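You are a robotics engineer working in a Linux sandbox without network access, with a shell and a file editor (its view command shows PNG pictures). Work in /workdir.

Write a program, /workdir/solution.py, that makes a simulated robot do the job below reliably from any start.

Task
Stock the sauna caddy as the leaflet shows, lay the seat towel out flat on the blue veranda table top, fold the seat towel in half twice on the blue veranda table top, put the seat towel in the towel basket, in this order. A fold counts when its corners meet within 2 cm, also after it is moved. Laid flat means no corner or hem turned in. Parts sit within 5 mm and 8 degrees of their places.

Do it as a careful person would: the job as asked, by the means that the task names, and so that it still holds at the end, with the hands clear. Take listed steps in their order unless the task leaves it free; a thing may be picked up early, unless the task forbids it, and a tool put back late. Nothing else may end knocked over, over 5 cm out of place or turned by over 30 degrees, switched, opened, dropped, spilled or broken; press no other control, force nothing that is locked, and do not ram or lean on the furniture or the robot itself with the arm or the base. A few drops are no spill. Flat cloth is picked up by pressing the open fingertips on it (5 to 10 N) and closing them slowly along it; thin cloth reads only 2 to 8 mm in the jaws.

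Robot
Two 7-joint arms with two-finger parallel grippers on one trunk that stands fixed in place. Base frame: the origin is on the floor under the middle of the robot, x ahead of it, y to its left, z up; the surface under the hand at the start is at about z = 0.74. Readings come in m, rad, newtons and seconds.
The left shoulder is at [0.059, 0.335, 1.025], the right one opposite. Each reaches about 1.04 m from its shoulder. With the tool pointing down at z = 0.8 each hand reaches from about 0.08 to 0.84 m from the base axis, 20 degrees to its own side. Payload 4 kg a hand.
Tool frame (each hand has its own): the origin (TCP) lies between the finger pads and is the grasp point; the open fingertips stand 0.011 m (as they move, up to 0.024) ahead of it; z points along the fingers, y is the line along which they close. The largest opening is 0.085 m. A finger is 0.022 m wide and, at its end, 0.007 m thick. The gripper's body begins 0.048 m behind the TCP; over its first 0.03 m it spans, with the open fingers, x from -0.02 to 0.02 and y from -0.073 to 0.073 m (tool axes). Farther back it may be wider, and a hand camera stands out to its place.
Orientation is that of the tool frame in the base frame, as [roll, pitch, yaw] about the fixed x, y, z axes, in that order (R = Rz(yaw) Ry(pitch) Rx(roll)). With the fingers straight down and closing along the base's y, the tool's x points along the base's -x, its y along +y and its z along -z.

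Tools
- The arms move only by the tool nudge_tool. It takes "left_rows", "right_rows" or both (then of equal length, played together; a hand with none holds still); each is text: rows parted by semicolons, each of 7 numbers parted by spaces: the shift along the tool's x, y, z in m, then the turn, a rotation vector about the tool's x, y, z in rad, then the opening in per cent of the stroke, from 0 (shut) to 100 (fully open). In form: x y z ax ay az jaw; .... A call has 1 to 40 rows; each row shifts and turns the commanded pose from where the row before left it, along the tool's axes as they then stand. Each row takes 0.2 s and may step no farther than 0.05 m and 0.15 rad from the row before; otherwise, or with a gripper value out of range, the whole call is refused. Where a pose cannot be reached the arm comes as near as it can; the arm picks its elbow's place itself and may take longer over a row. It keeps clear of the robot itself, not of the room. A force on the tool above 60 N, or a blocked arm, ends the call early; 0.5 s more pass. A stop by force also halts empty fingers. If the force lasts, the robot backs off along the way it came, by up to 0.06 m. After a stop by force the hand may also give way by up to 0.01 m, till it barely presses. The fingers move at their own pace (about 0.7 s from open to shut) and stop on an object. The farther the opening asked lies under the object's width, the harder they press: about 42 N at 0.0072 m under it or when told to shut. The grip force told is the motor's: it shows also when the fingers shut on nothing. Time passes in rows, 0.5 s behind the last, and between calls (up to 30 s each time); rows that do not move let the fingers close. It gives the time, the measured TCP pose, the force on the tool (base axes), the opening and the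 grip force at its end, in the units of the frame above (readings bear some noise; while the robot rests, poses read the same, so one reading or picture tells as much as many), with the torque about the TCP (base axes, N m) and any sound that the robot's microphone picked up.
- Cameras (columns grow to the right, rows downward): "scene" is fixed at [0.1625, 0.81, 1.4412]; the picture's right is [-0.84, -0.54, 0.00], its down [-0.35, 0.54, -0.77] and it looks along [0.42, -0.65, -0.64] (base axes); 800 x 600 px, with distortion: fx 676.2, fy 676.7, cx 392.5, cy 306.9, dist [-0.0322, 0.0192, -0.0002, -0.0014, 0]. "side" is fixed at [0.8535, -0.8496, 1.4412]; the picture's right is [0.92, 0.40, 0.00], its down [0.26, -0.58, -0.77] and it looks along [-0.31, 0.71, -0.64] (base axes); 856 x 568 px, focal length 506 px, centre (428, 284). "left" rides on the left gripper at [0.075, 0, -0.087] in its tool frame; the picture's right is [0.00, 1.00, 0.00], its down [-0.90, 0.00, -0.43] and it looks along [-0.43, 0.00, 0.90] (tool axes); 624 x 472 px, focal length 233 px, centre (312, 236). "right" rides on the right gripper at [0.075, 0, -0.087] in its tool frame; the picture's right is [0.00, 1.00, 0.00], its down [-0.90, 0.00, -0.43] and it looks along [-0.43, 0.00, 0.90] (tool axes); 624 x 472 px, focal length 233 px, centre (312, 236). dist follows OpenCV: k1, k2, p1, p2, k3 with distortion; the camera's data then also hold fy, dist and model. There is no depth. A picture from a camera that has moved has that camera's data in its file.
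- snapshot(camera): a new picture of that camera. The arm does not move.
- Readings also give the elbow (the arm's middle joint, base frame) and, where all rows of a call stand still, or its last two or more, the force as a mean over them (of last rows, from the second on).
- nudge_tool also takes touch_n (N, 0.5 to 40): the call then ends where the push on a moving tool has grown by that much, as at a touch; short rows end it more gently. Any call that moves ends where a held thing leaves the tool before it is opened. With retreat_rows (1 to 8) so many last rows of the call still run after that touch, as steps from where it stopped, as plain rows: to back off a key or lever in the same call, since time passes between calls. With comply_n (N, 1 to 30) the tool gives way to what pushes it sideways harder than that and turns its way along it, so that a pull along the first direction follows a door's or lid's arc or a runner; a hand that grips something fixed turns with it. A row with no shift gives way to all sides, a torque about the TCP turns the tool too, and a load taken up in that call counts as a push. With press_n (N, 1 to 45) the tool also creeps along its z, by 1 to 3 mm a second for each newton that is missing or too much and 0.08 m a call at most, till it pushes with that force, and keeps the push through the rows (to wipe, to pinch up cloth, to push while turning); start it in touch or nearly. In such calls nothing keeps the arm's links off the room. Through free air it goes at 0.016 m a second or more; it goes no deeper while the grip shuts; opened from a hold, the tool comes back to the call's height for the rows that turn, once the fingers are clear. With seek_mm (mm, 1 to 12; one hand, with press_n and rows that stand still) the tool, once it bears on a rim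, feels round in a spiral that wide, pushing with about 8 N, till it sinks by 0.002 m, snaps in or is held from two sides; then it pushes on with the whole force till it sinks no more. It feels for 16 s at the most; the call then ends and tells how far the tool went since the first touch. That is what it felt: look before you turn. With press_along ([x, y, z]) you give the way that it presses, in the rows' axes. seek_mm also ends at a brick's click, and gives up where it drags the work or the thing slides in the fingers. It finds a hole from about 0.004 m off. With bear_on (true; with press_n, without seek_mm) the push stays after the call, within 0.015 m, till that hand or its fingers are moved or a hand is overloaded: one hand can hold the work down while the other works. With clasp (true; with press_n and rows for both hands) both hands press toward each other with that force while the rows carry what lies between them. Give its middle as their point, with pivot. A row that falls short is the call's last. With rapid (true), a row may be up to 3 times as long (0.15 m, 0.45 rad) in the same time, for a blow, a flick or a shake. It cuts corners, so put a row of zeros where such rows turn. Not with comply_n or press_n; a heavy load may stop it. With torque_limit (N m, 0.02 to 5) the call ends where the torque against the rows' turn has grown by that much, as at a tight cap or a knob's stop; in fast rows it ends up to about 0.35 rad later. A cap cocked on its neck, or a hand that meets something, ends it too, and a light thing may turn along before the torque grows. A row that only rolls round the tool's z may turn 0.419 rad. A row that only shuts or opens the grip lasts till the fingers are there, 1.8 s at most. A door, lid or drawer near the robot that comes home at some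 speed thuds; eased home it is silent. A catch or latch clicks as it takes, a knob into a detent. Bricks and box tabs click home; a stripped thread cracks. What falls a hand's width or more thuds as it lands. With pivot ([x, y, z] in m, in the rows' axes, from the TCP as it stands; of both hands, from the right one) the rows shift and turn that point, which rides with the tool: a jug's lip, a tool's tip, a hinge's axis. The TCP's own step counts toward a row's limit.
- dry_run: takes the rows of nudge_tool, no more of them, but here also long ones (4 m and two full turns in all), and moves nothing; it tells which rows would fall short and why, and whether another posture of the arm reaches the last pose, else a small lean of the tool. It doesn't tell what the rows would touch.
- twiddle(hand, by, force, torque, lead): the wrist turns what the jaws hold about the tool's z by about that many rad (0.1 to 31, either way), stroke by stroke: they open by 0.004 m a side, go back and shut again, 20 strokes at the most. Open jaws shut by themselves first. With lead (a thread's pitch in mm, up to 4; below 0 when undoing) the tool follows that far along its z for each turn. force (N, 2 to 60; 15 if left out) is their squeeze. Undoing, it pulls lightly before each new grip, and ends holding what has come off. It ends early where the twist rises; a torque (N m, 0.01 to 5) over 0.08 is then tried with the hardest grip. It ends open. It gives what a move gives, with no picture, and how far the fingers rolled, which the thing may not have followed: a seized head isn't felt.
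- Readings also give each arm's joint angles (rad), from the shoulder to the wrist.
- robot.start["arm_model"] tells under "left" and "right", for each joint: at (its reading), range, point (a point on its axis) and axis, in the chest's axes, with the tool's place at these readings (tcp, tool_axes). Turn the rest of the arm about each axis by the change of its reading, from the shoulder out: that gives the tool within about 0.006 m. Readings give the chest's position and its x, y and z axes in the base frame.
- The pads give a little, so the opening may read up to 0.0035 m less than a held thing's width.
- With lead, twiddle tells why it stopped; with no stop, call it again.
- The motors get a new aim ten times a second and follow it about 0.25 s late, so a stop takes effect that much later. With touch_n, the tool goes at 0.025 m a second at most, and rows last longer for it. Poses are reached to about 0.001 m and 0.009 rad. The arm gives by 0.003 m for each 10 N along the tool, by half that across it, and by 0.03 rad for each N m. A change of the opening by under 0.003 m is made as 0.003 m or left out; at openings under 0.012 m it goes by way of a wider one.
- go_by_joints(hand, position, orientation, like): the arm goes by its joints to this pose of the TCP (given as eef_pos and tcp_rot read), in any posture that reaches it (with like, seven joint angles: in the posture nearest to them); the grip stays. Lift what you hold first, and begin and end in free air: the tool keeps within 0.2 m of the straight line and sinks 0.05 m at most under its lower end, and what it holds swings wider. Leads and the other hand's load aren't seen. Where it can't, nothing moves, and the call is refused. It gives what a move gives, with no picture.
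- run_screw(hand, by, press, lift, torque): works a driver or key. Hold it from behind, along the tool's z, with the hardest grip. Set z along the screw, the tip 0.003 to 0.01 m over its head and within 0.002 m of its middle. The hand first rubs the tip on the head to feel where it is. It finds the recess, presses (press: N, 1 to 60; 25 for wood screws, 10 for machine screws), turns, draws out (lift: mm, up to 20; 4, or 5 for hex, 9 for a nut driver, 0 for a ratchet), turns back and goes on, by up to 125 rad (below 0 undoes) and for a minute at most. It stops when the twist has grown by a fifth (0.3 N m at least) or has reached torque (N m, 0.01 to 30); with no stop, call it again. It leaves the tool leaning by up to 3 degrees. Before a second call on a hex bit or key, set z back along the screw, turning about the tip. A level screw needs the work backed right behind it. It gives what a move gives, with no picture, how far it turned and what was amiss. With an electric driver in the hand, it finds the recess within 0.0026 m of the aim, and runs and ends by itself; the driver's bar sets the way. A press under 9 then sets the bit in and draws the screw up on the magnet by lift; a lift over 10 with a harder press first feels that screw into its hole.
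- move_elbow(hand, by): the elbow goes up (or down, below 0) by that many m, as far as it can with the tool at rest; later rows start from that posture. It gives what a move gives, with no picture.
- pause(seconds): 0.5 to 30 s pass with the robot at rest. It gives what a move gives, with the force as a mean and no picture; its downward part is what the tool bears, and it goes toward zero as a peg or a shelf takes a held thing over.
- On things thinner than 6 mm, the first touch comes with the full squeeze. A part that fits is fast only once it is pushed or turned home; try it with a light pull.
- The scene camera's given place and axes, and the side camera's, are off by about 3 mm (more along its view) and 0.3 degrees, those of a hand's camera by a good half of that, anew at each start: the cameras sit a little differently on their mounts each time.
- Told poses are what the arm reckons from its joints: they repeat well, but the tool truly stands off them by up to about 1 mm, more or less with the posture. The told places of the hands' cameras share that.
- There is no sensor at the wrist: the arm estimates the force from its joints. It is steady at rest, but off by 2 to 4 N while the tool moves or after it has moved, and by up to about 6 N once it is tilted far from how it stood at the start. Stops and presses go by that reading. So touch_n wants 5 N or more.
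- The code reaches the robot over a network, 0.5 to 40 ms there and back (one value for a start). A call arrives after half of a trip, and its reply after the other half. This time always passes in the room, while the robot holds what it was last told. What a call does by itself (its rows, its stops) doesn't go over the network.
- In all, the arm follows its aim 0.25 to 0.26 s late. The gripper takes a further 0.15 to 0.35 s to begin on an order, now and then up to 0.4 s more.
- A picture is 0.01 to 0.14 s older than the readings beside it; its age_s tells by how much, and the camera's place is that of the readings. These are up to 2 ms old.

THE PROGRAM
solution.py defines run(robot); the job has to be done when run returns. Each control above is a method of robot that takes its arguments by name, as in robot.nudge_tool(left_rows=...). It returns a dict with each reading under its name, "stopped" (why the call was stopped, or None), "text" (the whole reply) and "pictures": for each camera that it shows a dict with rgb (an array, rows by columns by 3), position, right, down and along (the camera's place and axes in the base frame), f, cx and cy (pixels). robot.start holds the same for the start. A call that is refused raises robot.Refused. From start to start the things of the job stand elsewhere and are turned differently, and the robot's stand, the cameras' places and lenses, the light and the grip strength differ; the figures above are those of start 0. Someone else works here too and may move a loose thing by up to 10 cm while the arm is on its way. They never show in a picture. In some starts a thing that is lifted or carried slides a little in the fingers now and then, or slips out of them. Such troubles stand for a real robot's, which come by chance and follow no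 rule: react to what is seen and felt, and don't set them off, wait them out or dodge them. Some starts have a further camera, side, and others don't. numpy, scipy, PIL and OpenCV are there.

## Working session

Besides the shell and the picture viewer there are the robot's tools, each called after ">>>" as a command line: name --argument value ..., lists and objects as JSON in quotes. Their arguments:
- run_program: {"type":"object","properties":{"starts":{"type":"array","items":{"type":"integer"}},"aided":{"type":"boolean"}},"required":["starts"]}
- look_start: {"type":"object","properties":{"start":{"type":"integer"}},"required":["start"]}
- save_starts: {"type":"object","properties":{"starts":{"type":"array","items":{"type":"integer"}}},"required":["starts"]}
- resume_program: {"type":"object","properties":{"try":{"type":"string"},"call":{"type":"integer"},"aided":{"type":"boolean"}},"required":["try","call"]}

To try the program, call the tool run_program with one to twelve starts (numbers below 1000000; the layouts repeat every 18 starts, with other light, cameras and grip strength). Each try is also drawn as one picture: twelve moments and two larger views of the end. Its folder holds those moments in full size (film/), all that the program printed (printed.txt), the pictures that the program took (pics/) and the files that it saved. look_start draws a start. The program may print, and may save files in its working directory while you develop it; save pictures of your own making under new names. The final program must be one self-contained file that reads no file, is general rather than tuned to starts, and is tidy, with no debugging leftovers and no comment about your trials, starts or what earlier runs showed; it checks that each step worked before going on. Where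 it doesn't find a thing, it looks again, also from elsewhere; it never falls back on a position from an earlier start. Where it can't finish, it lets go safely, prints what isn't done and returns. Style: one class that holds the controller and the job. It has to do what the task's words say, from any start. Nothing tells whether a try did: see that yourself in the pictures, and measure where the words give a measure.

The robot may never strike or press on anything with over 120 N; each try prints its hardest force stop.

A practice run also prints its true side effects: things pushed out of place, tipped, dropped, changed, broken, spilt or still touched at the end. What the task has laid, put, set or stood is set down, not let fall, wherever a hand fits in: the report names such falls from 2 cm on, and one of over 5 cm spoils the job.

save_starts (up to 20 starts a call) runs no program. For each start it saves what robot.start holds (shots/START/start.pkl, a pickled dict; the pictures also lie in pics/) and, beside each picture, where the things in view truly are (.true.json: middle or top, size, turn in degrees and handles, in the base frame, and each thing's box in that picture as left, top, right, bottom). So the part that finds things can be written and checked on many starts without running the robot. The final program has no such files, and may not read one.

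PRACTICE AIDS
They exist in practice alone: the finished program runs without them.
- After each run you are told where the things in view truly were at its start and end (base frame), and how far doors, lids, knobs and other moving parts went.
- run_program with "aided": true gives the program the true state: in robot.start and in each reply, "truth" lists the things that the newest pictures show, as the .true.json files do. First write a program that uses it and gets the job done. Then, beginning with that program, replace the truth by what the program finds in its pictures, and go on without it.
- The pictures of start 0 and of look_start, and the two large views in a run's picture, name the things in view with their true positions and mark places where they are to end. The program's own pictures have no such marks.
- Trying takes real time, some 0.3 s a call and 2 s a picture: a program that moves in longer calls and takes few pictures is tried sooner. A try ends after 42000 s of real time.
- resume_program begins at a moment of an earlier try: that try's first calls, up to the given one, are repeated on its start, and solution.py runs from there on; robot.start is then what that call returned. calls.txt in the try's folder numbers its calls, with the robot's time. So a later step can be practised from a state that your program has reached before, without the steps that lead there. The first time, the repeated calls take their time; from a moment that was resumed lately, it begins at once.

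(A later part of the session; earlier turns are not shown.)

>>> run_program --starts '[18,19,21,23,25,26,27,30,31,32,33,35]' --aided true

```text
start 18: the program ran to its end; ended at 846 s after 459 calls; force stops 0; side effects: none; picture: runs/084_start18/film.png
truly, at the start (base frame, m): sauna caddy middle [0.623, 0.397, 0.751], turned -97.0 degrees; brown scent bottle middle [0.557, 0.236, 0.785], turned -179.0 degrees; green scent bottle middle [0.739, 0.134, 0.785], turned -42.0 degrees; grey scent bottle middle [0.589, 0.069, 0.785], turned 160.0 degrees; foot balm pot middle [0.453, 0.126, 0.766], turned 87.0 degrees; round yellow soap middle [0.47, -0.024, 0.758], turned 64.0 degrees; round bath brush middle [0.493, 0.202, 0.773], turned 22.0 degrees; berry cordial can middle [0.609, 0.159, 0.786], turned -103.0 degrees; berry cordial can middle [0.716, 0.054, 0.786], turned 119.0 degrees; seat towel middle [0.546, -0.115, 0.759], its own corners [[0.556, -0.01, 0.741], [0.611, -0.158, 0.741], [0.492, -0.23, 0.742], [0.447, -0.063, 0.756]], 27% lying open; blue veranda table top top [0.72, -0.05, 0.74], turned -90.0 degrees; towel basket top [0.595, -0.42, 0.745], turned -90.0 degrees
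truly, at the end (base frame, m): sauna caddy middle [0.623, 0.397, 0.751], turned -97.0 degrees; brown scent bottle middle [0.671, 0.427, 0.793], turned -142.0 degrees; green scent bottle middle [0.661, 0.356, 0.793], turned -12.0 degrees; grey scent bottle middle [0.594, 0.436, 0.793], turned 167.0 degrees; foot balm pot middle [0.587, 0.366, 0.774], turned 79.0 degrees; round yellow soap middle [0.518, 0.446, 0.766], turned 64.0 degrees; round bath brush middle [0.508, 0.375, 0.781], turned 23.0 degrees; berry cordial can middle [0.739, 0.347, 0.794], turned -125.0 degrees; berry cordial can middle [0.747, 0.416, 0.794], turned 119.0 degrees; seat towel middle [0.481, 0.017, 0.743], its own corners [[0.432, -0.196, 0.745], [0.39, 0.212, 0.752], [0.378, 0.22, 0.748], [0.406, -0.194, 0.76]], 53% lying open; blue veranda table top top [0.72, -0.05, 0.74], turned -90.0 degrees; towel basket top [0.595, -0.42, 0.745], turned -90.0 degrees; towel basket middle [0.595, -0.42, 0.76], turned -90.0 degrees
done False

start 19: the program ran to its end; ended at 668 s after 386 calls; force stops 0; side effects: none; picture: runs/084_start19/film.png
truly, at the start (base frame, m): sauna caddy middle [0.561, 0.389, 0.751], turned -28.0 degrees; brown scent bottle middle [0.429, -0.008, 0.785], turned 22.0 degrees; green scent bottle middle [0.731, 0.097, 0.785], turned 148.0 degrees; grey scent bottle middle [0.512, 0.038, 0.785], turned -38.0 degrees; foot balm pot middle [0.36, 0.183, 0.766], turned 151.0 degrees; round yellow soap middle [0.371, 0.062, 0.758], turned -112.0 degrees; round bath brush middle [0.584, 0.117, 0.773], turned 130.0 degrees; berry cordial can middle [0.466, 0.115, 0.786], turned -96.0 degrees; berry cordial can middle [0.605, 0.026, 0.786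], turned -14.0 degrees; seat towel middle [0.497, -0.165, 0.759], its own corners [[0.506, -0.06, 0.741], [0.561, -0.208, 0.741], [0.442, -0.28, 0.742], [0.397, -0.113, 0.756]], 27% lying open; blue veranda table top top [0.67, -0.1, 0.74], turned -90.0 degrees; towel basket top [0.617, -0.441, 0.745], turned -89.0 degrees; towel basket middle [0.617, -0.441, 0.76], turned -89.0 degrees
truly, at the end (base frame, m): sauna caddy middle [0.561, 0.389, 0.751], turned -28.0 degrees; brown scent bottle middle [0.55, 0.444, 0.793], turned -84.0 degrees; green scent bottle middle [0.613, 0.412, 0.793], turned -176.0 degrees; grey scent bottle middle [0.513, 0.376, 0.793], turned -39.0 degrees; foot balm pot middle [0.575, 0.343, 0.774], turned 151.0 degrees; round yellow soap middle [0.476, 0.308, 0.766], turned -112.0 degrees; round bath brush middle [0.539, 0.274, 0.781], turned 130.0 degrees; berry cordial can middle [0.587, 0.512, 0.794], turned -96.0 degrees; berry cordial can middle [0.65, 0.48, 0.794], turned -14.0 degrees; seat towel middle [0.449, -0.06, 0.742], its own corners [[0.382, 0.156, 0.741], [0.369, -0.268, 0.741], [0.371, -0.275, 0.748], [0.373, 0.15, 0.741]], 51% lying open; blue veranda table top top [0.67, -0.1, 0.74], turned -90.0 degrees; towel basket top [0.617, -0.441, 0.745], turned -89.0 degrees
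done False

start 21: the program ran to its end; ended at 914 s after 535 calls; force stops 0; side effects: none; picture: runs/084_start21/film.png
truly, at the start (base frame, m): sauna caddy middle [0.473, 0.561, 0.751], turned 115.0 degrees; brown scent bottle middle [0.479, 0.303, 0.785], turned 155.0 degrees; green scent bottle middle [0.588, 0.142, 0.785], turned 103.0 degrees; grey scent bottle middle [0.608, 0.213, 0.785], turned -35.0 degrees; foot balm pot middle [0.351, 0.342, 0.766], turned 102.0 degrees; round yellow soap middle [0.411, 0.202, 0.758], turned -47.0 degrees; round bath brush middle [0.508, 0.208, 0.773], turned 154.0 degrees; berry cordial can middle [0.285, 0.179, 0.786], turned 116.0 degrees; berry cordial can middle [0.569, 0.308, 0.786], turned 21.0 degrees; seat towel middle [0.446, 0.035, 0.759], its own corners [[0.456, 0.14, 0.741], [0.511, -0.008, 0.741], [0.392, -0.08, 0.742], [0.347, 0.087, 0.756]], 27% lying open; blue veranda table top top [0.62, 0.1, 0.74], turned -90.0 degrees; towel basket top [0.465, -0.278, 0.745], turned -90.0 degrees; towel basket middle [0.465, -0.278, 0.76], turned -90.0 degrees
truly, at the end (base frame, m): sauna caddy middle [0.473, 0.561, 0.751], turned 115.0 degrees; brown scent bottle middle [0.448, 0.51, 0.793], turned 169.0 degrees; green scent bottle middle [0.419, 0.574, 0.793], turned 43.0 degrees; grey scent bottle middle [0.518, 0.542, 0.793], turned -27.0 degrees; foot balm pot middle [0.489, 0.608, 0.774], turned 103.0 degrees; round yellow soap middle [0.589, 0.575, 0.766], turned -47.0 degrees; round bath brush middle [0.56, 0.639, 0.781], turned 169.0 degrees; berry cordial can middle [0.35, 0.543, 0.794], turned 78.0 degrees; berry cordial can middle [0.379, 0.48, 0.794], turned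 21.0 degrees; seat towel middle [0.385, 0.122, 0.743], its own corners [[0.325, 0.346, 0.75], [0.274, -0.074, 0.752], [0.274, -0.067, 0.755], [0.344, 0.337, 0.744]], 51% lying open; blue veranda table top top [0.62, 0.1, 0.74], turned -90.0 degrees; towel basket top [0.465, -0.278, 0.745], turned -90.0 degrees; towel basket middle [0.465, -0.278, 0.76], turned -90.0 degrees
done False

start 23: the program ran to its end; ended at 579 s after 349 calls; force stops 0; side effects: none; picture: runs/084_start23/film.png
truly, at the start (base frame, m): sauna caddy middle [0.569, 0.392, 0.751], turned -88.0 degrees; brown scent bottle middle [0.616, 0.081, 0.785], turned 59.0 degrees; green scent bottle middle [0.62, 0.273, 0.785], turned -117.0 degrees; grey scent bottle middle [0.61, 0.181, 0.785], turned 14.0 degrees; foot balm pot middle [0.376, 0.205, 0.766], turned -93.0 degrees; round yellow soap middle [0.472, 0.158, 0.758], turned 172.0 degrees; round bath brush middle [0.534, 0.226, 0.773], turned -5.0 degrees; berry cordial can middle [0.727, 0.202, 0.786], turned -2.0 degrees; berry cordial can middle [0.712, 0.085, 0.786], turned -1.0 degrees; seat towel middle [0.496, -0.065, 0.759], its own corners [[0.506, 0.04, 0.741], [0.561, -0.108, 0.741], [0.442, -0.181, 0.742], [0.397, -0.014, 0.756]], 27% lying open; blue veranda table top top [0.67, 0.0, 0.74], turned -90.0 degrees; towel basket top [0.483, -0.354, 0.745], turned -87.0 degrees; towel basket middle [0.483, -0.354, 0.76], turned -87.0 degrees
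truly, at the end (base frame, m): sauna caddy middle [0.569, 0.392, 0.751], turned -88.0 degrees; brown scent bottle middle [0.61, 0.429, 0.793], turned 67.0 degrees; green scent bottle middle [0.612, 0.358, 0.793], turned -169.0 degrees; grey scent bottle middle [0.532, 0.425, 0.793], turned -46.0 degrees; foot balm pot middle [0.537, 0.356, 0.774], turned -93.0 degrees; round yellow soap middle [0.457, 0.422, 0.766], turned 172.0 degrees; round bath brush middle [0.459, 0.352, 0.781], turned -4.0 degrees; berry cordial can middle [0.688, 0.433, 0.794], turned -1.0 degrees; berry cordial can middle [0.692, 0.361, 0.794], turned -31.0 degrees; seat towel middle [0.491, -0.368, 0.753], its own corners [[0.547, -0.413, 0.754], [0.588, -0.425, 0.746], [0.6, -0.431, 0.746], [0.55, -0.432, 0.757]], 23% lying open; blue veranda table top top [0.67, 0.0, 0.74], turned -90.0 degrees; towel basket top [0.483, -0.354, 0.745], turned -87.0 degrees; towel basket middle [0.483, -0.354, 0.76], turned -87.0 degrees
done True

start 25: the program ran to its end; ended at 791 s after 460 calls; force stops 0; side effects: none; picture: runs/084_start25/film.png
truly, at the start (base frame, m): sauna caddy middle [0.444, 0.397, 0.751], turned -91.0 degrees; brown scent bottle middle [0.439, 0.126, 0.785], turned -110.0 degrees; green scent bottle middle [0.537, 0.157, 0.785], turned -17.0 degrees; grey scent bottle middle [0.611, 0.188, 0.785], turned 34.0 degrees; foot balm pot middle [0.304, 0.22, 0.766], turned -143.0 degrees; round yellow soap middle [0.296, 0.132, 0.758], turned 31.0 degrees; round bath brush middle [0.51, 0.256, 0.773], turned 49.0 degrees; berry cordial can middle [0.314, 0.038, 0.786], turned -147.0 degrees; berry cordial can middle [0.544, 0.035, 0.786],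 turned 49.0 degrees; seat towel middle [0.396, -0.065, 0.759], its own corners [[0.406, 0.04, 0.741], [0.461, -0.108, 0.741], [0.342, -0.181, 0.742], [0.297, -0.014, 0.756]], 27% lying open; blue veranda table top top [0.57, 0.0, 0.74], turned -90.0 degrees; towel basket top [0.509, -0.388, 0.745], turned -87.0 degrees; sauna caddy leaflet middle [0.78, 0.308, 0.873], turned -85.0 degrees; towel basket middle [0.509, -0.388, 0.76], turned -87.0 degrees
truly, at the end (base frame, m): sauna caddy middle [0.444, 0.397, 0.751], turned -91.0 degrees; brown scent bottle middle [0.487, 0.432, 0.793], turned -4.0 degrees; green scent bottle middle [0.484, 0.362, 0.793], turned -54.0 degrees; grey scent bottle middle [0.41, 0.432, 0.793], turned 34.0 degrees; foot balm pot middle [0.41, 0.362, 0.774], turned -144.0 degrees; round yellow soap middle [0.333, 0.434, 0.766], turned 33.0 degrees; round bath brush middle [0.332, 0.364, 0.781], turned 49.0 degrees; berry cordial can middle [0.564, 0.431, 0.794], turned -147.0 degrees; berry cordial can middle [0.563, 0.36, 0.794], turned -34.0 degrees; seat towel middle [0.445, 0.061, 0.741], its own corners [[0.597, 0.288, 0.742], [0.625, -0.144, 0.745], [0.293, -0.162, 0.741], [0.267, 0.261, 0.741]], 99% lying open; blue veranda table top top [0.57, 0.0, 0.74], turned -90.0 degrees; towel basket top [0.509, -0.388, 0.745], turned -87.0 degrees; towel basket middle [0.509, -0.388, 0.76], turned -87.0 degrees
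done False

start 26: the program ran to its end; ended at 865 s after 482 calls; force stops 0; side effects: none; picture: runs/084_start26/film.png
truly, at the start (base frame, m): sauna caddy middle [0.51, 0.428, 0.751], turned -89.0 degrees; brown scent bottle middle [0.55, 0.133, 0.785], turned -89.0 degrees; green scent bottle middle [0.524, 0.232, 0.785], turned 77.0 degrees; grey scent bottle middle [0.606, 0.053, 0.785], turned 131.0 degrees; foot balm pot middle [0.403, 0.138, 0.766], turned 31.0 degrees; round yellow soap middle [0.324, 0.039, 0.758], turned 140.0 degrees; round bath brush middle [0.484, 0.14, 0.773], turned 18.0 degrees; berry cordial can middle [0.535, 0.057, 0.786], turned 96.0 degrees; berry cordial can middle [0.433, 0.047, 0.786], turned -158.0 degrees; seat towel middle [0.446, -0.115, 0.759], its own corners [[0.456, -0.01, 0.741], [0.511, -0.158, 0.741], [0.392, -0.23, 0.742], [0.347, -0.063, 0.756]], 27% lying open; blue veranda table top top [0.62, -0.05, 0.74], turned -90.0 degrees; towel basket top [0.468, -0.425, 0.745], turned -107.0 degrees; sauna caddy leaflet middle [0.812, 0.275, 0.873], turned -98.0 degrees; towel basket middle [0.468, -0.425, 0.76], turned -107.0 degrees
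truly, at the end (base frame, m): sauna caddy middle [0.51, 0.428, 0.751], turned -89.0 degrees; brown scent bottle middle [0.552, 0.464, 0.793], turned -44.0 degrees; green scent bottle middle [0.553, 0.395, 0.793], turned 39.0 degrees; grey scent bottle middle [0.475, 0.463, 0.793], turned 138.0 degrees; foot balm pot middle [0.478, 0.393, 0.774], turned 31.0 degrees; round yellow soap middle [0.397, 0.461, 0.766], turned 140.0 degrees; round bath brush middle [0.401, 0.392, 0.781], turned 19.0 degrees; berry cordial can middle [0.629, 0.465, 0.794], turned 97.0 degrees; berry cordial can middle [0.63, 0.396, 0.794], turned -128.0 degrees; seat towel middle [0.485, 0.016, 0.742], its own corners [[0.658, 0.227, 0.748], [0.636, -0.201, 0.757], [0.31, -0.19, 0.741], [0.328, 0.239, 0.741]], 99% lying open; blue veranda table top top [0.62, -0.05, 0.74], turned -90.0 degrees; towel basket top [0.468, -0.425, 0.745], turned -107.0 degrees; towel basket middle [0.468, -0.425, 0.76], turned -107.0 degrees
done False

start 27: the program ran to its end; ended at 878 s after 499 calls; force stops 0; side effects: none; picture: runs/084_start27/film.png
truly, at the start (base frame, m): sauna caddy middle [0.526, 0.373, 0.751], turned -91.0 degrees; brown scent bottle middle [0.524, 0.252, 0.785], turned -102.0 degrees; green scent bottle middle [0.686, 0.256, 0.785], turned -153.0 degrees; grey scent bottle middle [0.479, 0.152, 0.785], turned 40.0 degrees; foot balm pot middle [0.612, 0.245, 0.766], turned 69.0 degrees; round yellow soap middle [0.387, 0.031, 0.758], turned -149.0 degrees; round bath brush middle [0.582, 0.158, 0.773], turned 125.0 degrees; berry cordial can middle [0.648, -0.005, 0.786], turned 55.0 degrees; berry cordial can middle [0.666, 0.103, 0.786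], turned -114.0 degrees; seat towel middle [0.496, -0.065, 0.759], its own corners [[0.506, 0.04, 0.741], [0.561, -0.108, 0.741], [0.442, -0.18, 0.742], [0.397, -0.013, 0.756]], 27% lying open; blue veranda table top top [0.67, 0.0, 0.74], turned -90.0 degrees; towel basket top [0.51, -0.346, 0.745], turned -94.0 degrees; towel basket middle [0.51, -0.346, 0.76], turned -94.0 degrees; sauna caddy leaflet middle [0.895, 0.328, 0.873], turned -89.0 degrees
truly, at the end (base frame, m): sauna caddy middle [0.526, 0.373, 0.751], turned -91.0 degrees; brown scent bottle middle [0.571, 0.407, 0.793], turned -154.0 degrees; green scent bottle middle [0.569, 0.336, 0.793], turned -124.0 degrees; grey scent bottle middle [0.495, 0.408, 0.793], turned 44.0 degrees; foot balm pot middle [0.493, 0.338, 0.774], turned 69.0 degrees; round yellow soap middle [0.417, 0.409, 0.766], turned -149.0 degrees; round bath brush middle [0.417, 0.338, 0.781], turned -138.0 degrees; berry cordial can middle [0.646, 0.335, 0.794], turned 107.0 degrees; berry cordial can middle [0.647, 0.405, 0.794], turned -106.0 degrees; seat towel middle [0.585, 0.023, 0.742], its own corners [[0.41, 0.225, 0.741], [0.489, -0.138, 0.761], [0.762, -0.184, 0.746], [0.732, 0.237, 0.744]], 94% lying open; blue veranda table top top [0.67, 0.0, 0.74], turned -90.0 degrees; towel basket top [0.51, -0.346, 0.745], turned -94.0 degrees; towel basket middle [0.51, -0.346, 0.76], turned -94.0 degrees
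done False

start 30: the program ran to its end; ended at 670 s after 387 calls; force stops 0; side effects: none; picture: runs/084_start30/film.png
truly, at the start (base frame, m): sauna caddy middle [0.467, 0.405, 0.751], turned -106.0 degrees; brown scent bottle middle [0.365, 0.054, 0.785], turned -21.0 degrees; green scent bottle middle [0.593, 0.131, 0.785], turned -97.0 degrees; grey scent bottle middle [0.605, 0.192, 0.785], turned -51.0 degrees; foot balm pot middle [0.309, 0.153, 0.766], turned 176.0 degrees; round yellow soap middle [0.596, 0.03, 0.758], turned 32.0 degrees; round bath brush middle [0.281, 0.073, 0.773], turned -104.0 degrees; berry cordial can middle [0.476, 0.241, 0.786], turned 92.0 degrees; berry cordial can middle [0.479, 0.103, 0.786], turned 64.0 degrees; seat towel middle [0.396, -0.065, 0.759], its own corners [[0.406, 0.04, 0.741], [0.461, -0.108, 0.741], [0.342, -0.18, 0.742], [0.297, -0.013, 0.756]], 27% lying open; blue veranda table top top [0.57, 0.0, 0.74], turned -90.0 degrees; towel basket top [0.498, -0.392, 0.745], turned -77.0 degrees; towel basket middle [0.498, -0.392, 0.76], turned -77.0 degrees; sauna caddy leaflet middle [0.773, 0.359, 0.873], turned -89.0 degrees
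truly, at the end (base frame, m): sauna caddy middle [0.467, 0.405, 0.751], turned -106.0 degrees; brown scent bottle middle [0.517, 0.425, 0.793], turned -58.0 degrees; green scent bottle middle [0.498, 0.359, 0.793], turned -37.0 degrees; grey scent bottle middle [0.443, 0.448, 0.793], turned -51.0 degrees; foot balm pot middle [0.424, 0.379, 0.774], turned -177.0 degrees; round yellow soap middle [0.367, 0.467, 0.766], turned 33.0 degrees; round bath brush middle [0.349, 0.401, 0.781], turned -105.0 degrees; berry cordial can middle [0.572, 0.339, 0.794], turned -5.0 degrees; berry cordial can middle [0.592, 0.406, 0.794], turned 64.0 degrees; seat towel middle [0.465, -0.433, 0.763], its own corners [[0.621, -0.446, 0.754], [0.341, -0.418, 0.746], [0.606, -0.452, 0.746], [0.616, -0.436, 0.76]], 26% lying open; blue veranda table top top [0.57, 0.0, 0.74], turned -90.0 degrees; towel basket top [0.498, -0.392, 0.745], turned -77.0 degrees; towel basket middle [0.498, -0.392, 0.76], turned -77.0 degrees
done True

start 31: the program ran to its end; ended at 847 s after 503 calls; force stops 0; side effects: none; picture: runs/084_start31/film.png
truly, at the start (base frame, m): sauna caddy middle [0.469, 0.399, 0.751], turned -133.0 degrees; brown scent bottle middle [0.507, 0.04, 0.785], turned 161.0 degrees; green scent bottle middle [0.582, 0.121, 0.785], turned 81.0 degrees; grey scent bottle middle [0.321, 0.066, 0.785], turned -54.0 degrees; foot balm pot middle [0.421, 0.08, 0.766], turned 163.0 degrees; round yellow soap middle [0.677, -0.013, 0.758], turned 124.0 degrees; round bath brush middle [0.423, 0.151, 0.773], turned -106.0 degrees; berry cordial can middle [0.507, 0.168, 0.786], turned 170.0 degrees; berry cordial can middle [0.59, 0.054, 0.786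], turned -86.0 degrees; seat towel middle [0.446, -0.115, 0.759], its own corners [[0.456, -0.01, 0.741], [0.511, -0.158, 0.741], [0.392, -0.23, 0.742], [0.347, -0.064, 0.756]], 27% lying open; blue veranda table top top [0.62, -0.05, 0.74], turned -90.0 degrees; towel basket top [0.441, -0.391, 0.745], turned -91.0 degrees; towel basket middle [0.441, -0.391, 0.76], turned -91.0 degrees
truly, at the end (base frame, m): sauna caddy middle [0.469, 0.399, 0.751], turned -133.0 degrees; brown scent bottle middle [0.524, 0.396, 0.793], turned 175.0 degrees; green scent bottle middle [0.477, 0.346, 0.793], turned 9.0 degrees; grey scent bottle middle [0.469, 0.449, 0.793], turned -54.0 degrees; foot balm pot middle [0.421, 0.397, 0.774], turned -163.0 degrees; round yellow soap middle [0.412, 0.502, 0.766], turned 124.0 degrees; round bath brush middle [0.366, 0.45, 0.781], turned -23.0 degrees; berry cordial can middle [0.58, 0.343, 0.794], turned 170.0 degrees; berry cordial can middle [0.533, 0.291, 0.794], turned -89.0 degrees; seat towel middle [0.437, -0.411, 0.753], its own corners [[0.539, -0.467, 0.746], [0.54, -0.472, 0.757], [0.544, -0.466, 0.759], [0.538, -0.474, 0.754]], 20% lying open; blue veranda table top top [0.62, -0.05, 0.74], turned -90.0 degrees; towel basket top [0.442, -0.393, 0.745], turned -90.0 degrees; towel basket middle [0.442, -0.393, 0.76], turned -90.0 degrees
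done True

start 32: the program ran to its end; ended at 352 s after 179 calls; force stops 0; side effects: none; picture: runs/084_start32/film.png
truly, at the start (base frame, m): sauna caddy middle [0.52, 0.503, 0.751], turned -80.0 degrees; brown scent bottle middle [0.558, 0.367, 0.785], turned -152.0 degrees; green scent bottle middle [0.593, 0.263, 0.785], turned 4.0 degrees; grey scent bottle middle [0.653, 0.175, 0.785], turned 31.0 degrees; foot balm pot middle [0.509, 0.163, 0.766], turned 122.0 degrees; round yellow soap middle [0.37, 0.152, 0.758], turned 21.0 degrees; round bath brush middle [0.489, 0.252, 0.773], turned -124.0 degrees; berry cordial can middle [0.578, 0.078, 0.786], turned -172.0 degrees; berry cordial can middle [0.694, 0.084, 0.786], turned 26.0 degrees; seat towel middle [0.446, -0.015, 0.759], its own corners [[0.456, 0.09, 0.741], [0.511, -0.058, 0.741], [0.392, -0.131, 0.742], [0.347, 0.036, 0.756]], 27% lying open; blue veranda table top top [0.62, 0.05, 0.74], turned -90.0 degrees; towel basket top [0.586, -0.29, 0.745], turned -92.0 degrees; sauna caddy leaflet middle [0.833, 0.447, 0.873], turned -87.0 degrees
truly, at the end (base frame, m): sauna caddy middle [0.519, 0.503, 0.751], turned -80.0 degrees; brown scent bottle middle [0.558, 0.367, 0.785], turned -152.0 degrees; green scent bottle middle [0.588, 0.203, 0.757], turned -5.0 degrees; grey scent bottle middle [0.653, 0.175, 0.785], turned 31.0 degrees; foot balm pot middle [0.509, 0.163, 0.766], turned 122.0 degrees; round yellow soap middle [0.37, 0.152, 0.758], turned 21.0 degrees; round bath brush middle [0.489, 0.252, 0.773], turned -124.0 degrees; berry cordial can middle [0.632, 0.559, 0.794], turned -168.0 degrees; berry cordial can middle [0.644, 0.489,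 0.794], turned 48.0 degrees; seat towel middle [0.446, -0.015, 0.759], its own corners [[0.456, 0.09, 0.741], [0.511, -0.058, 0.741], [0.392, -0.131, 0.742], [0.347, 0.036, 0.756]], 27% lying open; blue veranda table top top [0.62, 0.05, 0.74], turned -90.0 degrees; towel basket top [0.586, -0.29, 0.745], turned -92.0 degrees; towel basket middle [0.586, -0.29, 0.76], turned -92.0 degrees

start 33: the program ran to its end; ended at 759 s after 438 calls; force stops 0; side effects: none; picture: runs/084_start33/film.png
truly, at the start (base frame, m): sauna caddy middle [0.574, 0.432, 0.751], turned 130.0 degrees; brown scent bottle middle [0.452, 0.006, 0.785], turned 74.0 degrees; green scent bottle middle [0.684, -0.064, 0.785], turned 176.0 degrees; grey scent bottle middle [0.457, 0.066, 0.785], turned 70.0 degrees; foot balm pot middle [0.464, 0.151, 0.766], turned 89.0 degrees; round yellow soap middle [0.558, 0.054, 0.758], turned -31.0 degrees; round bath brush middle [0.597, 0.217, 0.773], turned -114.0 degrees; berry cordial can middle [0.685, 0.188, 0.786], turned -30.0 degrees; berry cordial can middle [0.657, 0.086, 0.786], turned -31.0 degrees; seat towel middle [0.546, -0.115, 0.759], its own corners [[0.556, -0.01, 0.741], [0.611, -0.158, 0.741], [0.492, -0.23, 0.742], [0.447, -0.063, 0.756]], 27% lying open; blue veranda table top top [0.72, -0.05, 0.74], turned -90.0 degrees; towel basket top [0.59, -0.4, 0.745], turned -96.0 degrees; towel basket middle [0.59, -0.4, 0.76], turned -96.0 degrees; sauna caddy leaflet middle [0.884, 0.228, 0.873], turned -94.0 degrees
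truly, at the end (base frame, m): sauna caddy middle [0.575, 0.432, 0.751], turned 130.0 degrees; brown scent bottle middle [0.565, 0.377, 0.793], turned 81.0 degrees; green scent bottle middle [0.52, 0.431, 0.793], turned 101.0 degrees; grey scent bottle middle [0.625, 0.427, 0.793], turned 69.0 degrees; foot balm pot middle [0.578, 0.48, 0.774], turned 89.0 degrees; round yellow soap middle [0.683, 0.477, 0.766], turned -31.0 degrees; round bath brush middle [0.637, 0.53, 0.781], turned -114.0 degrees; berry cordial can middle [0.462, 0.379, 0.794], turned -83.0 degrees; berry cordial can middle [0.507, 0.327, 0.794], turned -31.0 degrees; seat towel middle [0.464, -0.009, 0.743], its own corners [[0.366, -0.218, 0.743], [0.406, 0.207, 0.748], [0.402, 0.204, 0.747], [0.366, -0.209, 0.752]], 50% lying open; blue veranda table top top [0.72, -0.05, 0.74], turned -90.0 degrees; towel basket top [0.59, -0.4, 0.745], turned -96.0 degrees; towel basket middle [0.59, -0.4, 0.76], turned -96.0 degrees
done False

start 35: the program ran to its end; ended at 577 s after 341 calls; force stops 0; side effects: none; picture: runs/084_start35/film.png
truly, at the start (base frame, m): sauna caddy middle [0.523, 0.588, 0.751], turned -42.0 degrees; brown scent bottle middle [0.484, 0.236, 0.785], turned -7.0 degrees; green scent bottle middle [0.391, 0.305, 0.785], turned -174.0 degrees; grey scent bottle middle [0.727, 0.197, 0.785], turned 174.0 degrees; foot balm pot middle [0.331, 0.305, 0.766], turned 97.0 degrees; round yellow soap middle [0.309, 0.443, 0.758], turned 16.0 degrees; round bath brush middle [0.616, 0.156, 0.773], turned -148.0 degrees; berry cordial can middle [0.655, 0.353, 0.786], turned 85.0 degrees; berry cordial can middle [0.567, 0.246, 0.786], turned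 96.0 degrees; seat towel middle [0.446, 0.035, 0.759], its own corners [[0.456, 0.14, 0.741], [0.511, -0.008, 0.741], [0.392, -0.08, 0.742], [0.347, 0.087, 0.756]], 27% lying open; blue veranda table top top [0.62, 0.1, 0.74], turned -90.0 degrees; towel basket top [0.48, -0.276, 0.745], turned -75.0 degrees; sauna caddy leaflet middle [0.833, 0.481, 0.873], turned -86.0 degrees; towel basket middle [0.48, -0.276, 0.76], turned -75.0 degrees
truly, at the end (base frame, m): sauna caddy middle [0.523, 0.588, 0.751], turned -42.0 degrees; brown scent bottle middle [0.527, 0.643, 0.793], turned 8.0 degrees; green scent bottle middle [0.579, 0.596, 0.793], turned 103.0 degrees; grey scent bottle middle [0.475, 0.587, 0.793], turned 174.0 degrees; foot balm pot middle [0.528, 0.539, 0.774], turned 97.0 degrees; round yellow soap middle [0.424, 0.528, 0.766], turned 16.0 degrees; round bath brush middle [0.476, 0.482, 0.781], turned -148.0 degrees; berry cordial can middle [0.578, 0.7, 0.794], turned 85.0 degrees; berry cordial can middle [0.631, 0.654, 0.794], turned 43.0 degrees; seat towel middle [0.475, -0.298, 0.75], its own corners [[0.607, -0.326, 0.746], [0.586, -0.335, 0.746], [0.593, -0.333, 0.748], [0.606, -0.323, 0.746]], 25% lying open; blue veranda table top top [0.62, 0.1, 0.74], turned -90.0 degrees; towel basket top [0.48, -0.276, 0.745], turned -75.0 degrees; towel basket middle [0.48, -0.276, 0.76], turned -75.0 degrees
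done True
```

```bash
cd /workdir/dev; cat > story.py <<'E'
"""one line per step of a whole try"""
import sys, re, glob, numpy as np
for pat in sys.argv[1:]:
  for d in sorted(glob.glob('/workdir/runs/'+pat), key=lambda d:(d[:17],int(d.split('start')[1]))):
    out=[]; 
    for l in open(d+'/log.txt'):
        if m:=re.search(r'v(\d+) .* T round open (\S+) top \S+ (.*)',l):
            c=np.array(eval(m[3])); s=np.linalg.norm(np.roll(c,-1,0)[:,:2]-c[:,:2],axis=1)
            out.append(f'v{m[1]}:{m[2]}'+(f"({round(1000*max((0.432,0.332,0.432,0.332)-s))})" if float(m[2])>0.9 else ''))
        elif m:=re.search(r'STEP (\w+)',l): out.append(m[1].upper() if m[1]!='spread' else '')
        elif m:=re.search(r'\] hems \[\]',l): out.append('heap')
        elif m:=re.search(r'LAY (\w)\w+ (\w)\w+ \[\s*(\S+)\s+(\S+)\] (\S+)',l): out.append(m[1]+m[2].upper()+('s' if m[5]=='0.43' else '+' if m[3][0]!='-' else '-'))
        elif 'T kite' in l: out.append('k')
        elif m:=re.search(r'span (\d\.\d\d)',l): out.append(m[1])
        elif 'no room' in l: out.append('#') if out[-1]!='#' else 0
        elif 'held thing left' in l: out.append('SLIP')
        elif 'STOP' in l: out.append('STOP')
        elif 'out of reach' in l: out.append('R')
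        elif 'hung False' in l: out.append('lost')
        elif m:=re.search(r'== (\w+) (\d+|\[.*?\])',l): out.append(f'<{m[2]}>')
        elif 'Traceback' in l: out.append('CRASH')
        elif 'SETBACK' in l: out.append('setback')
        elif m:=re.search(r'VAR (.*)',l): out.append(re.sub(r"[{}' ]|[A-Z0-9]+':",'',m[1]))
        if m:=re.search(r' r(\d+)\]',l): t=m[1]
    print(d.split('/')[-1],f'r{t}',' '.join(o for o in out if o))
E
python story.py '084*'
```

```text
084_start18 r3083 False,0.07 v42:0.27 heap R k 0.41 v48:0.36 cKs v53:0.79 # k 0.40 v59:0.54 cF+ v62:0.56 cF+ v65:0.57 cF+ v68:0.58 heap k 0.39 v75:0.53 cKs v80:0.86 gF- v85:0.79 gF- v90:0.96(56) SMOOTH v99:0.98(27) # gKs v104:0.96(67) SMOOTH v113:0.98(24) FIRST
084_start19 r2264 False,0.055 v42:0.27 heap R k 0.33 k 0.47 v50:0.62 cKs v55:0.85 gF- v60:0.99(5) SMOOTH v69:1.0(5) FIRST v78:0.51 <[ 9. 17.]> SECOND v80:0.5 <[10. 19.]> SECOND v82:0.51 <[10. 17.]> SECOND v84:0.51 <[10. 16.]> SECOND v86:0.51 <[10. 15.]> SECOND v88:0.51 <[10. 14.]> SECOND v90:0.51 <[10. 12.]> SECOND v92:0.51 <[10. 12.]> SECOND v94:0.51 <[10. 11.]> SECOND
084_start21 r3648 True,0.055 v42:0.27 heap k 0.35 k 0.39 v51:0.5 heap SLIP v53:0.26 heap k 0.28 k 0.35 k 0.41 v65:0.75 gKs v70:0.91(32) SMOOTH v79:0.91(32) gF+ v84:0.89 gK- v89:1.0(16) SMOOTH v98:1.0(7) FIRST v107:0.55 cF- SLIP v110:0.55 cF- v115:0.57 cF- v120:0.99(33) SMOOTH v129:0.99(8) FIRST
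084_start23 r2070 False,0.055 setback R v48:0.27 heap k 0.40 v54:0.41 cKs v59:0.95(23) SMOOTH v68:0.98(6) FIRST v77:0.51 <[10. 22.]> SECOND v79:0.5 <[10. 42.]> SECOND v81:0.5 <[10. 41.]> SECOND v86:0.24 <62> STOW <56>
084_start25 r2469 True,0.07 v42:0.27 heap k 0.38 v48:0.47 cKs v53:0.93(116) SMOOTH v62:0.95(89) gKs v67:0.98(31) SMOOTH v76:0.99(32) gF+ v81:0.98(35) SMOOTH v90:0.98(17) gK- v95:0.98(17) SMOOTH v104:0.98(12) gKs v109:1.0(12) SMOOTH v118:1.0(12) gF+ v123:0.89 gK- v128:0.96(38) SMOOTH
084_start26 r3262 False,0.07 v42:0.27 heap k SLIP 0.35 k 0.39 v51:0.51 heap k 0.46 v57:0.57 cF+ v62:0.87 gF+ v67:0.97(43) SMOOTH v76:0.98(31) gKs v81:0.97(21) SMOOTH v90:0.99(19) # gF+ v95:0.88 gF+ v100:0.89 gF+ v105:0.9 gKs v110:0.87 gF- v115:0.9 gF- v120:0.98(16) SMOOTH
084_start27 r3154 False,0.07 setback SLIP setback v54:0.27 heap k 0.35 k 0.46 v62:0.5 cKs v67:0.91(75) gF+ v72:0.88 gF+ v77:0.9 SMOOTH v86:0.91(52) gF+ v91:0.89 gF+ v96:0.8 gF+ v101:0.78 gF+ v106:0.86 gF+ v111:0.88 # gF+ v116:0.87 gF+ v121:0.79 # gF- v126:0.87 # gF-
084_start30 r2367 True,0.055 v42:0.27 heap k 0.48 v48:0.5 cKs v53:0.92(39) gF- v58:0.9 gK+ v63:0.99(18) SMOOTH v72:0.99(11) FIRST v81:0.51 <[ 6. 22.]> SECOND v86:0.26 <21> STOW v89:0.26 <25> STOW v92:0.25 <55> STOW v95:0.26 <41> STOW <281>
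084_start31 r3210 True,0.07 v42:0.27 heap k 0.33 k 0.33 k 0.36 v52:0.36 cF+ v57:0.73 gK- v62:0.96(22) SMOOTH v71:0.97(19) gKs v76:0.99(26) SMOOTH v85:0.99(17) gF+ v90:0.95(69) # gK- v95:0.89 gF- v100:1.0(8) SMOOTH v109:0.99(7) FIRST v118:0.5 <[ 8. 24.]> SECOND v120:0.5 <[ 6. 24.]> SECOND R R R v125:0.27 <19> STOW <13>
084_start32 r568 True,0.07 setback setback setback setback setback setback setback setback setback setback
084_start33 r2455 False,0.055 v42:0.27 heap R k 0.41 v48:0.4 cKs v53:0.95(53) gFs v58:0.97(22) SMOOTH v67:0.98(45) gF- v72:0.96(26) SMOOTH v81:0.96(17) gKs v86:1.0(16) SMOOTH v95:1.0(16) gF+ v100:0.98(22) SMOOTH v109:0.98(15) FIRST v118:0.51 <[ 9. 12.]> SECOND v120:0.5 <[ 7. 12.]> SECOND v122:0.5 <[ 6. 13.]> SECOND
084_start35 r2185 True,0.055 v42:0.27 heap k 0.40 v50:0.52 cKs v55:0.87 gKs v60:0.96(21) SMOOTH v69:0.98(8) FIRST v78:0.51 <[5. 6.]> SECOND v83:0.25 <15> STOW <23>
```

```bash
cd /workdir/runs; for s in 19 23 30 31 33 35 18 21; do echo "== $s"; sed -n '/STEP first/,$p' 084_start$s/log.txt | grep -E "shut|eased|STEP|C (half|quarter|stowed)|!!" | sed -E 's/\[[0-9]+ (v[0-9]+) t[0-9]+ r[0-9]+\]/\1/; s/, \[[-0-9., ]+\]\)/)/g' | cut -c1-150 | tr '\n' '|' | cut -c1-1500; echo; done; grep -vE "found|caddy \[" 084_start32/log.txt | sed -n 1,30p | cut -c1-200
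```

```text
== 19
v69 STEP first|v69 shut [(0.0028), (0.0024)]|v69 eased [0.0024, 0.0024]|v78 C half [[372, 157, 4], [368, -270, 0], [370, -276, 7], [360, 146, 1]] 0.756|v78 STEP second|v78 shut [(0.0123)]|v80 C half [[379, 155, 0], [369, -268, 0], [371, -275, 7], [364, 144, 0]] 0.762|v80 STEP second|v80 shut [(0.0112)]|v82 C half [[380, 153, 0], [369, -268, 0], [371, -275, 7], [366, 144, 0]] 0.762|v82 STEP second|v82 shut [(0.0112)]|v84 C half [[380, 155, 0], [369, -268, 0], [371, -275, 7], [368, 145, 0]] 0.761|v84 STEP second|v84 shut [(0.0112)]|v86 C half [[381, 156, 0], [369, -268, 0], [371, -275, 7], [369, 147, 0]] 0.761|v86 STEP second|v86 shut [(0.0109)]|v88 C half [[379, 155, 0], [369, -268, 0], [371, -275, 7], [368, 147, 0]] 0.761|v88 STEP second|v88 shut [(0.0112)]|v90 C half [[380, 155, 0], [369, -268, 0], [371, -275, 7], [370, 149, 0]] 0.761|v90 STEP second|v90 shut [(0.0109)]|v92 C half [[380, 155, 0], [369, -268, 0], [371, -275, 7], [370, 149, 0]] 0.76|v92 STEP second|v92 shut [(0.0112)]|v94 C half [[381, 156, 0], [369, -268, 0], [371, -275, 7], [372, 150, 0]] 0.76|v94 STEP second|v94 shut [(0.0112)]|

== 23
v68 STEP first|v68 shut [(0.0027), (0.0024)]|v68 eased [0.0027, 0.0024]|v77 C half [[379, 235, 3], [381, -193, 0], [382, -195, 10], [363, 221, 8]] 0.758|v77 STEP second|v77 shut [(0.0031)]|v77 eased [0.0027]|v79 C half [[387, 233, 0], [382, -191, 0], [383, -193, 10], [363, 212, 28]] 0.769|v79 STEP second|v79 shut [(0.0054)]|v79 eased [0.0027]|v81 C half [[383, 235, 0], [382, -191, 0], [383, -193, 10], [362, 213, 28]] 0.769|v81 STEP second|v81 shut [(0.0031)]|v81 eased [0.0031]|v86 C quarter [[404, -133, 6], [382, -188, 0], [382, -191, 5], [388, -135, 8]] 0.795|v86 STEP stow|v86 shut [(0.0065)]|v86 eased [0.0061]|v89 C stowed [[547, -413, 13], [588, -425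, 5], [600, -431, 5], [550, -432, 16]] 0.796|

== 30
v72 STEP first|v72 shut [(0.0025), (0.0025)]|v72 eased [0.0025, 0.0025]|v81 C half [[246, 236, 1], [262, -194, 0], [256, -193, 2], [256, 216, 2]] 0.756|v81 STEP second|v81 shut [(0.0073)]|v81 eased [0.0067]|v86 C quarter [[266, -195, 10], [263, -182, 0], [257, -182, 1], [267, -198, 11]] 0.769|v86 STEP stow|v86 shut [(0.0036)]|v86 eased [0.0036]|v89 C quarter [[265, -196, 18], [258, -179, 0], [257, -177, 3], [265, -189, 12]] 0.764|v89 STEP stow|v89 shut [(0.0039)]|v89 eased [0.0039]|v92 C quarter [[271, -177, 51], [250, -177, 0], [247, -173, 2], [264, -174, 20]] 0.792|v92 STEP stow|v92 shut [(0.0039)]|v92 eased [0.0036]|v95 C quarter [[251, -192, 35], [243, -175, 0], [238, -173, 1], [253, -173, 8]] 0.776|v95 STEP stow|v95 shut [(0.0048)]|v95 eased [0.0045]|v98 C stowed [[621, -446, 13], [341, -418, 5], [606, -452, 5], [616, -436, 19]] 0.809|

== 31
v109 STEP first|v109 shut [(0.0023), (0.0021)]|v109 eased [0.0023, 0.0021]|v118 C half [[360, -238, 1], [358, 192, 1], [356, 185, 3], [370, -225, 18]] 0.759|v118 STEP second|v118 shut [(0.0104)]|v120 C half [[361, -237, 1], [362, 194, 0], [359, 189, 1], [371, -223, 18]] 0.759|v120 STEP second|v120 shut [(0.0065)]|v120 eased [0.006]|  [468] !! left hand out of reach, approached as far as the arm can: row 2 (row 2: the arm would meet the other arm; short by 0.022 m and 0.0 rad)|  [469] !! left hand out of reach, approached as far as the arm can: row 1 (row 1: the arm would meet the other arm; short by 0.025 m and 0.035 rad)|  [470] !! left hand out of reach, approached as far as the arm can: row 1 (row 1: the arm would meet the other arm; short by 0.041 m and 0.0 rad)|v125 C quarter [[354, -248, 0], [361, -245, 13], [370, -248, 11], [360, -242, 12]] 0.761|v125 STEP stow|v125 shut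 [(0.006)]|v125 eased [0.0057]|v128 C stowed [[539, -467, 5], [540, -472, 16], [544, -466, 18], [538, -474, 13]] 0.78|

== 33
v109 STEP first|v109 shut [(0.0027), (0.0034)]|v109 eased [0.0027, 0.0023]|v118 C half [[366, -223, 2], [401, 204, 10], [396, 197, 6], [366, -215, 11]] 0.757|v118 STEP second|v118 shut [(0.0125)]|v120 C half [[366, -221, 2], [405, 204, 6], [399, 200, 6], [367, -213, 11]] 0.757|v120 STEP second|v120 shut [(0.0099)]|v122 C half [[366, -218, 2], [406, 207, 7], [401, 204, 5], [366, -209, 11]] 0.758|v122 STEP second|v122 shut [(0.0103)]|

== 35
v69 STEP first|v69 shut [(0.0023), (0.0023)]|v69 eased [0.0023, 0.0023]|v78 C half [[298, 307, 0], [323, -121, 2], [324, -117, 4], [297, 303, 4]] 0.755|v78 STEP second|v78 shut [(0.0085)]|v78 eased [0.0049]|v83 C quarter [[333, -123, 4], [327, -117, 0], [327, -113, 2], [332, -127, 0]] 0.776|v83 STEP stow|v83 shut [(0.0065)]|v83 eased [0.0059]|v86 C stowed [[607, -326, 5], [586, -335, 5], [593, -333, 7], [606, -323, 5]] 0.778|

== 18
v113 STEP first|v113 shut [(0.0084), (0.0016)]|v113 eased [0.0024, 0.0016]|

== 21
v98 STEP first|v98 shut [(0.0045), (0.0015)]|v98 eased [0.0015, 0.0015]|v107 STEP spread|v107 shut [(0.0), (0.006)]|v107 eased [0.0, 0.0025]|v110 STEP spread|v110 shut [(0.0027), (0.0047)]|v110 eased [0.0027, 0.0025]|v115 STEP spread|v115 shut [(0.002), (0.0055)]|v115 eased [0.002, 0.0055]|v120 STEP smooth|v129 STEP first|v129 shut [(0.0047), (0.002)]|v129 eased [0.0015, 0.002]|

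[0 v-1 t0 r0] VAR {'ALTERNATE': True, 'INSET2': 0.07}
[19 v7 t43 r60] calibrated [0.5201 0.5034 4.8799] 0.9947368421052631 [ 1.8104 -2.7292  0.2593  0.4463  0.7501 -3.7017]
[21 v8 t55 r104] hover first can [0.577 0.078 0.81  3.534 0.    0.    0.069] [0.3 0.3 0. ] 0.53
[24 v8 t60 r110] shut 0.0507 18.1
[31 v10 t69 r125] down (0, 0) [ 1.   0.2 24.7]
[33 v10 t71 r129] down (0.002, 0) [ 0.3  0.1 25.4]
[35 v10 t73 r133] down (-0.002, 0) [-0.5 -0.5 24.5]
[37 v10 t75 r137] down (0, 0.002) [ 0.5  1.3 24.5]
[39 v10 t78 r141] down (0, -0.002) [ 0.9 -1.2 24.6]
[41 v10 t80 r145] down (0.004, 0) [ 0.   1.  25.5]
[43 v10 t82 r149] down (-0.004, 0) [-2.1 -0.8 24.1]
[47 v10 t89 r160] SETBACK first can
[61 v16 t127 r221] hover first can [0.574 0.077 0.81  0.524 0.    0.    0.069] [-0.2  0.1  0. ] 0.51
[64 v16 t132 r227] shut 0.0507 18.3
[71 v18 t141 r242] down (0, 0) [0.3 0.2 0. ]
[74 v19 t143 r245] after [-0.2  0.8  0. ] 0.56
[76 v20 t147 r250] hover second can [0.694 0.084 0.81  1.047 0.    0.    0.069] [0.3 0.1 0. ] 0.55
[79 v20 t152 r256] shut 0.0507 18.2
[86 v22 t162 r274] down (0, 0) [-0.5 -0.4 -0.5]
[89 v23 t165 r279] after [0.  0.2 0. ] 0.6
[89 v23 t165 r279] SETBACK green bottle
[101 v28 t181 r313] SETBACK green bottle
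[112 v33 t204 r352] SETBACK green bottle
[123 v38 t228 r390] SETBACK green bottle
[134 v43 t250 r431] SETBACK green bottle
[145 v48 t273 r467] SETBACK green bottle
[156 v53 t296 r500] SETBACK green bottle
[167 v58 t318 r535] SETBACK green bottle
[178 v63 t340 r568] SETBACK green bottle
[178 v63 t340 r568] STOCKED False
```

```bash
cd /workdir/runs; grep -E "found|caddy|hover|STOP|!!" 084_start32/log.txt | sed -n 1,40p | cut -c1-170; ls 084_start32/film; grep -B6 -A1 SETBACK 084_start23/log.txt 084_start27/log.txt -h | cut -c1-150
```

```text
[13 v4 t30 r45] leaflet [0.7418 0.4458 0.0815] 0.58 caddy [0.5227 0.5025 4.8836] 1.0
[19 v7 t43 r91] found soap [0.3695 0.1528] 0.73 0.443
[19 v7 t43 r91] found first can [0.5773 0.078 ] 0.59 0.254
[19 v7 t43 r91] found brush [0.489  0.2518] 0.54 0.253
[19 v7 t43 r91] found green bottle [0.5923 0.263 ] 0.55 0.246
[19 v7 t43 r91] found second can [0.6935 0.0843] 0.57 0.245
[19 v7 t43 r91] found grey bottle [0.6518 0.175 ] 0.53 0.23
[19 v7 t43 r91] found brown bottle [0.5578 0.3663] 0.54 0.212
[19 v7 t43 r91] found balm pot [0.5085 0.1633] 0.56 0.207
[21 v8 t55 r104] hover first can [0.577 0.078 0.81  3.534 0.    0.    0.069] [0.3 0.3 0. ] 0.53
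[27 v9 t65 r118] caddy [ 0.   0.3 -0.6] 0.37
[29 v10 t66 r121] caddy [ 0.2 -0.1  1.5] 0.48
[59 v15 t111 r192] leaflet [0.7378 0.4443 0.069 ] 0.54 caddy [0.5192 0.5037 4.8818] 1.0
[59 v15 t111 r205] found soap [0.3695 0.1525] 0.73 0.445
[59 v15 t111 r205] found brush [0.4888 0.252 ] 0.54 0.263
[59 v15 t111 r205] found first can [0.5735 0.0773] 0.56 0.228
[59 v15 t111 r205] found grey bottle [0.6515 0.175 ] 0.52 0.226
[59 v15 t111 r205] found second can [0.6935 0.0843] 0.56 0.221
[59 v15 t111 r205] found balm pot [0.5085 0.1633] 0.57 0.212
[59 v15 t111 r205] found brown bottle [0.5575 0.367 ] 0.53 0.211
[61 v16 t127 r221] hover first can [0.574 0.077 0.81  0.524 0.    0.    0.069] [-0.2  0.1  0. ] 0.51
[67 v17 t137 r235] caddy [ 0.5  0.2 -0.4] 0.9
[69 v18 t138 r237] caddy [-0.   0.  -0.4] 0.84
[76 v20 t147 r250] hover second can [0.694 0.084 0.81  1.047 0.    0.    0.069] [0.3 0.1 0. ] 0.55
[82 v21 t157 r267] caddy [ 0.  -0.5  1.1] 0.86
[84 v22 t159 r269] caddy [ 0.2  0.1 -0.6] 0.8
[101 v28 t181 r304] leaflet [0.7388 0.4428 0.0715] 0.53 caddy [0.5195 0.5036 4.8825] 0.88
[101 v28 t181 r313] found soap [0.3695 0.1528] 0.73 0.441
[101 v28 t181 r313] found brush [0.4893 0.2525] 0.54 0.251
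[101 v28 t181 r313] found grey bottle [0.6518 0.175 ] 0.56 0.248
[101 v28 t181 r313] found balm pot [0.5085 0.1633] 0.57 0.223
[101 v28 t181 r313] found brown bottle [0.5583 0.3665] 0.54 0.211
[112 v33 t204 r344] leaflet [0.7378 0.4458 0.074 ] 0.54 caddy [0.519  0.5036 4.8817] 0.9
[112 v33 t204 r352] found soap [0.3693 0.1525] 0.74 0.439
[112 v33 t204 r352] found grey bottle [0.6518 0.1753] 0.54 0.243
[112 v33 t204 r352] found brush [0.489  0.2515] 0.53 0.241
[112 v33 t204 r352] found balm pot [0.5083 0.1635] 0.59 0.224
[112 v33 t204 r352] found brown bottle [0.5578 0.367 ] 0.54 0.216
[123 v38 t228 r382] leaflet [0.7363 0.4413 0.0665] 0.54 caddy [0.5191 0.5039 4.8822] 0.91
[123 v38 t228 r390] found soap [0.3695 0.153 ] 0.73 0.461
00_0s.png
01_35s.png
02_55s.png
03_71s.png
04_88s.png
05_107s.png
06_147s.png
07_167s.png
08_204s.png
09_263s.png
10_307s.png
11_352s.png
[19 v7 t28 r71] found grey bottle [0.6088 0.1818] 0.51 0.217
[19 v7 t28 r71] found brown bottle [0.6155 0.082 ] 0.53 0.213
[19 v7 t28 r71] found green bottle [0.619  0.2738] 0.51 0.206
[19 v7 t28 r71] found balm pot [0.375  0.2058] 0.53 0.186
[21 v8 t40 r86] hover first can [0.726 0.203 0.81  3.272 0.    0.    0.069] [ 0. -1.  0.] 0.5
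[24 v8 t45 r92] shut 0.0473 0.1
[26 v8 t48 r95] SETBACK first can
  [27] !! left hand out of reach, approached as far as the arm can: row 3 (row 3: joint 4 at its end (1 is at the shoulder); short by 0.008 m and 0.0 
--
[20 v7 t29 r67] found balm pot [0.6133 0.2445] 0.58 0.263
[20 v7 t29 r67] found brush [0.5835 0.1568] 0.53 0.252
[20 v7 t29 r67] found grey bottle [0.4798 0.151 ] 0.52 0.232
[20 v7 t29 r67] found green bottle [0.6868 0.255 ] 0.49 0.195
[20 v7 t29 r67] found brown bottle [0.5248 0.251 ] 0.49 0.179
[22 v8 t41 r82] hover first can [0.667 0.102 0.81  3.534 0.    0.    0.069] [-10.2  -4.2   0. ] 0.06
[22 v8 t41 r82] SETBACK first can
[34 v13 t64 r121] leaflet [0.7988 0.3243 0.019 ] 0.62 caddy [0.5273 0.3721 4.6945] 1.0
--
[89 v28 t145 r254] caddy [-0.2  0.3  0.1] 0.6
[91 v28 t148 r259] down (0, 0) [0.2 0.1 0.1]
[94 v29 t151 r262] after [ 1.  -0.2  0. ] 0.42
[96 v30 t154 r266] hover balm pot [0.613 0.244 0.788 1.963 0.    0.    0.058] [-0.2  0.3  0. ] 0.56
[99 v30 t160 r272] shut 0.0403 18.3
  [100] STOP stopped in row 3 (left hand): the held thing left the tool; the commanded pose is now the measured one
[101 v30 t162 r275] SETBACK balm pot
[113 v35 t180 r301] leaflet [0.8018 0.3253 0.0415] 0.62 caddy [0.5273 0.3721 4.6946] 0.81
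```

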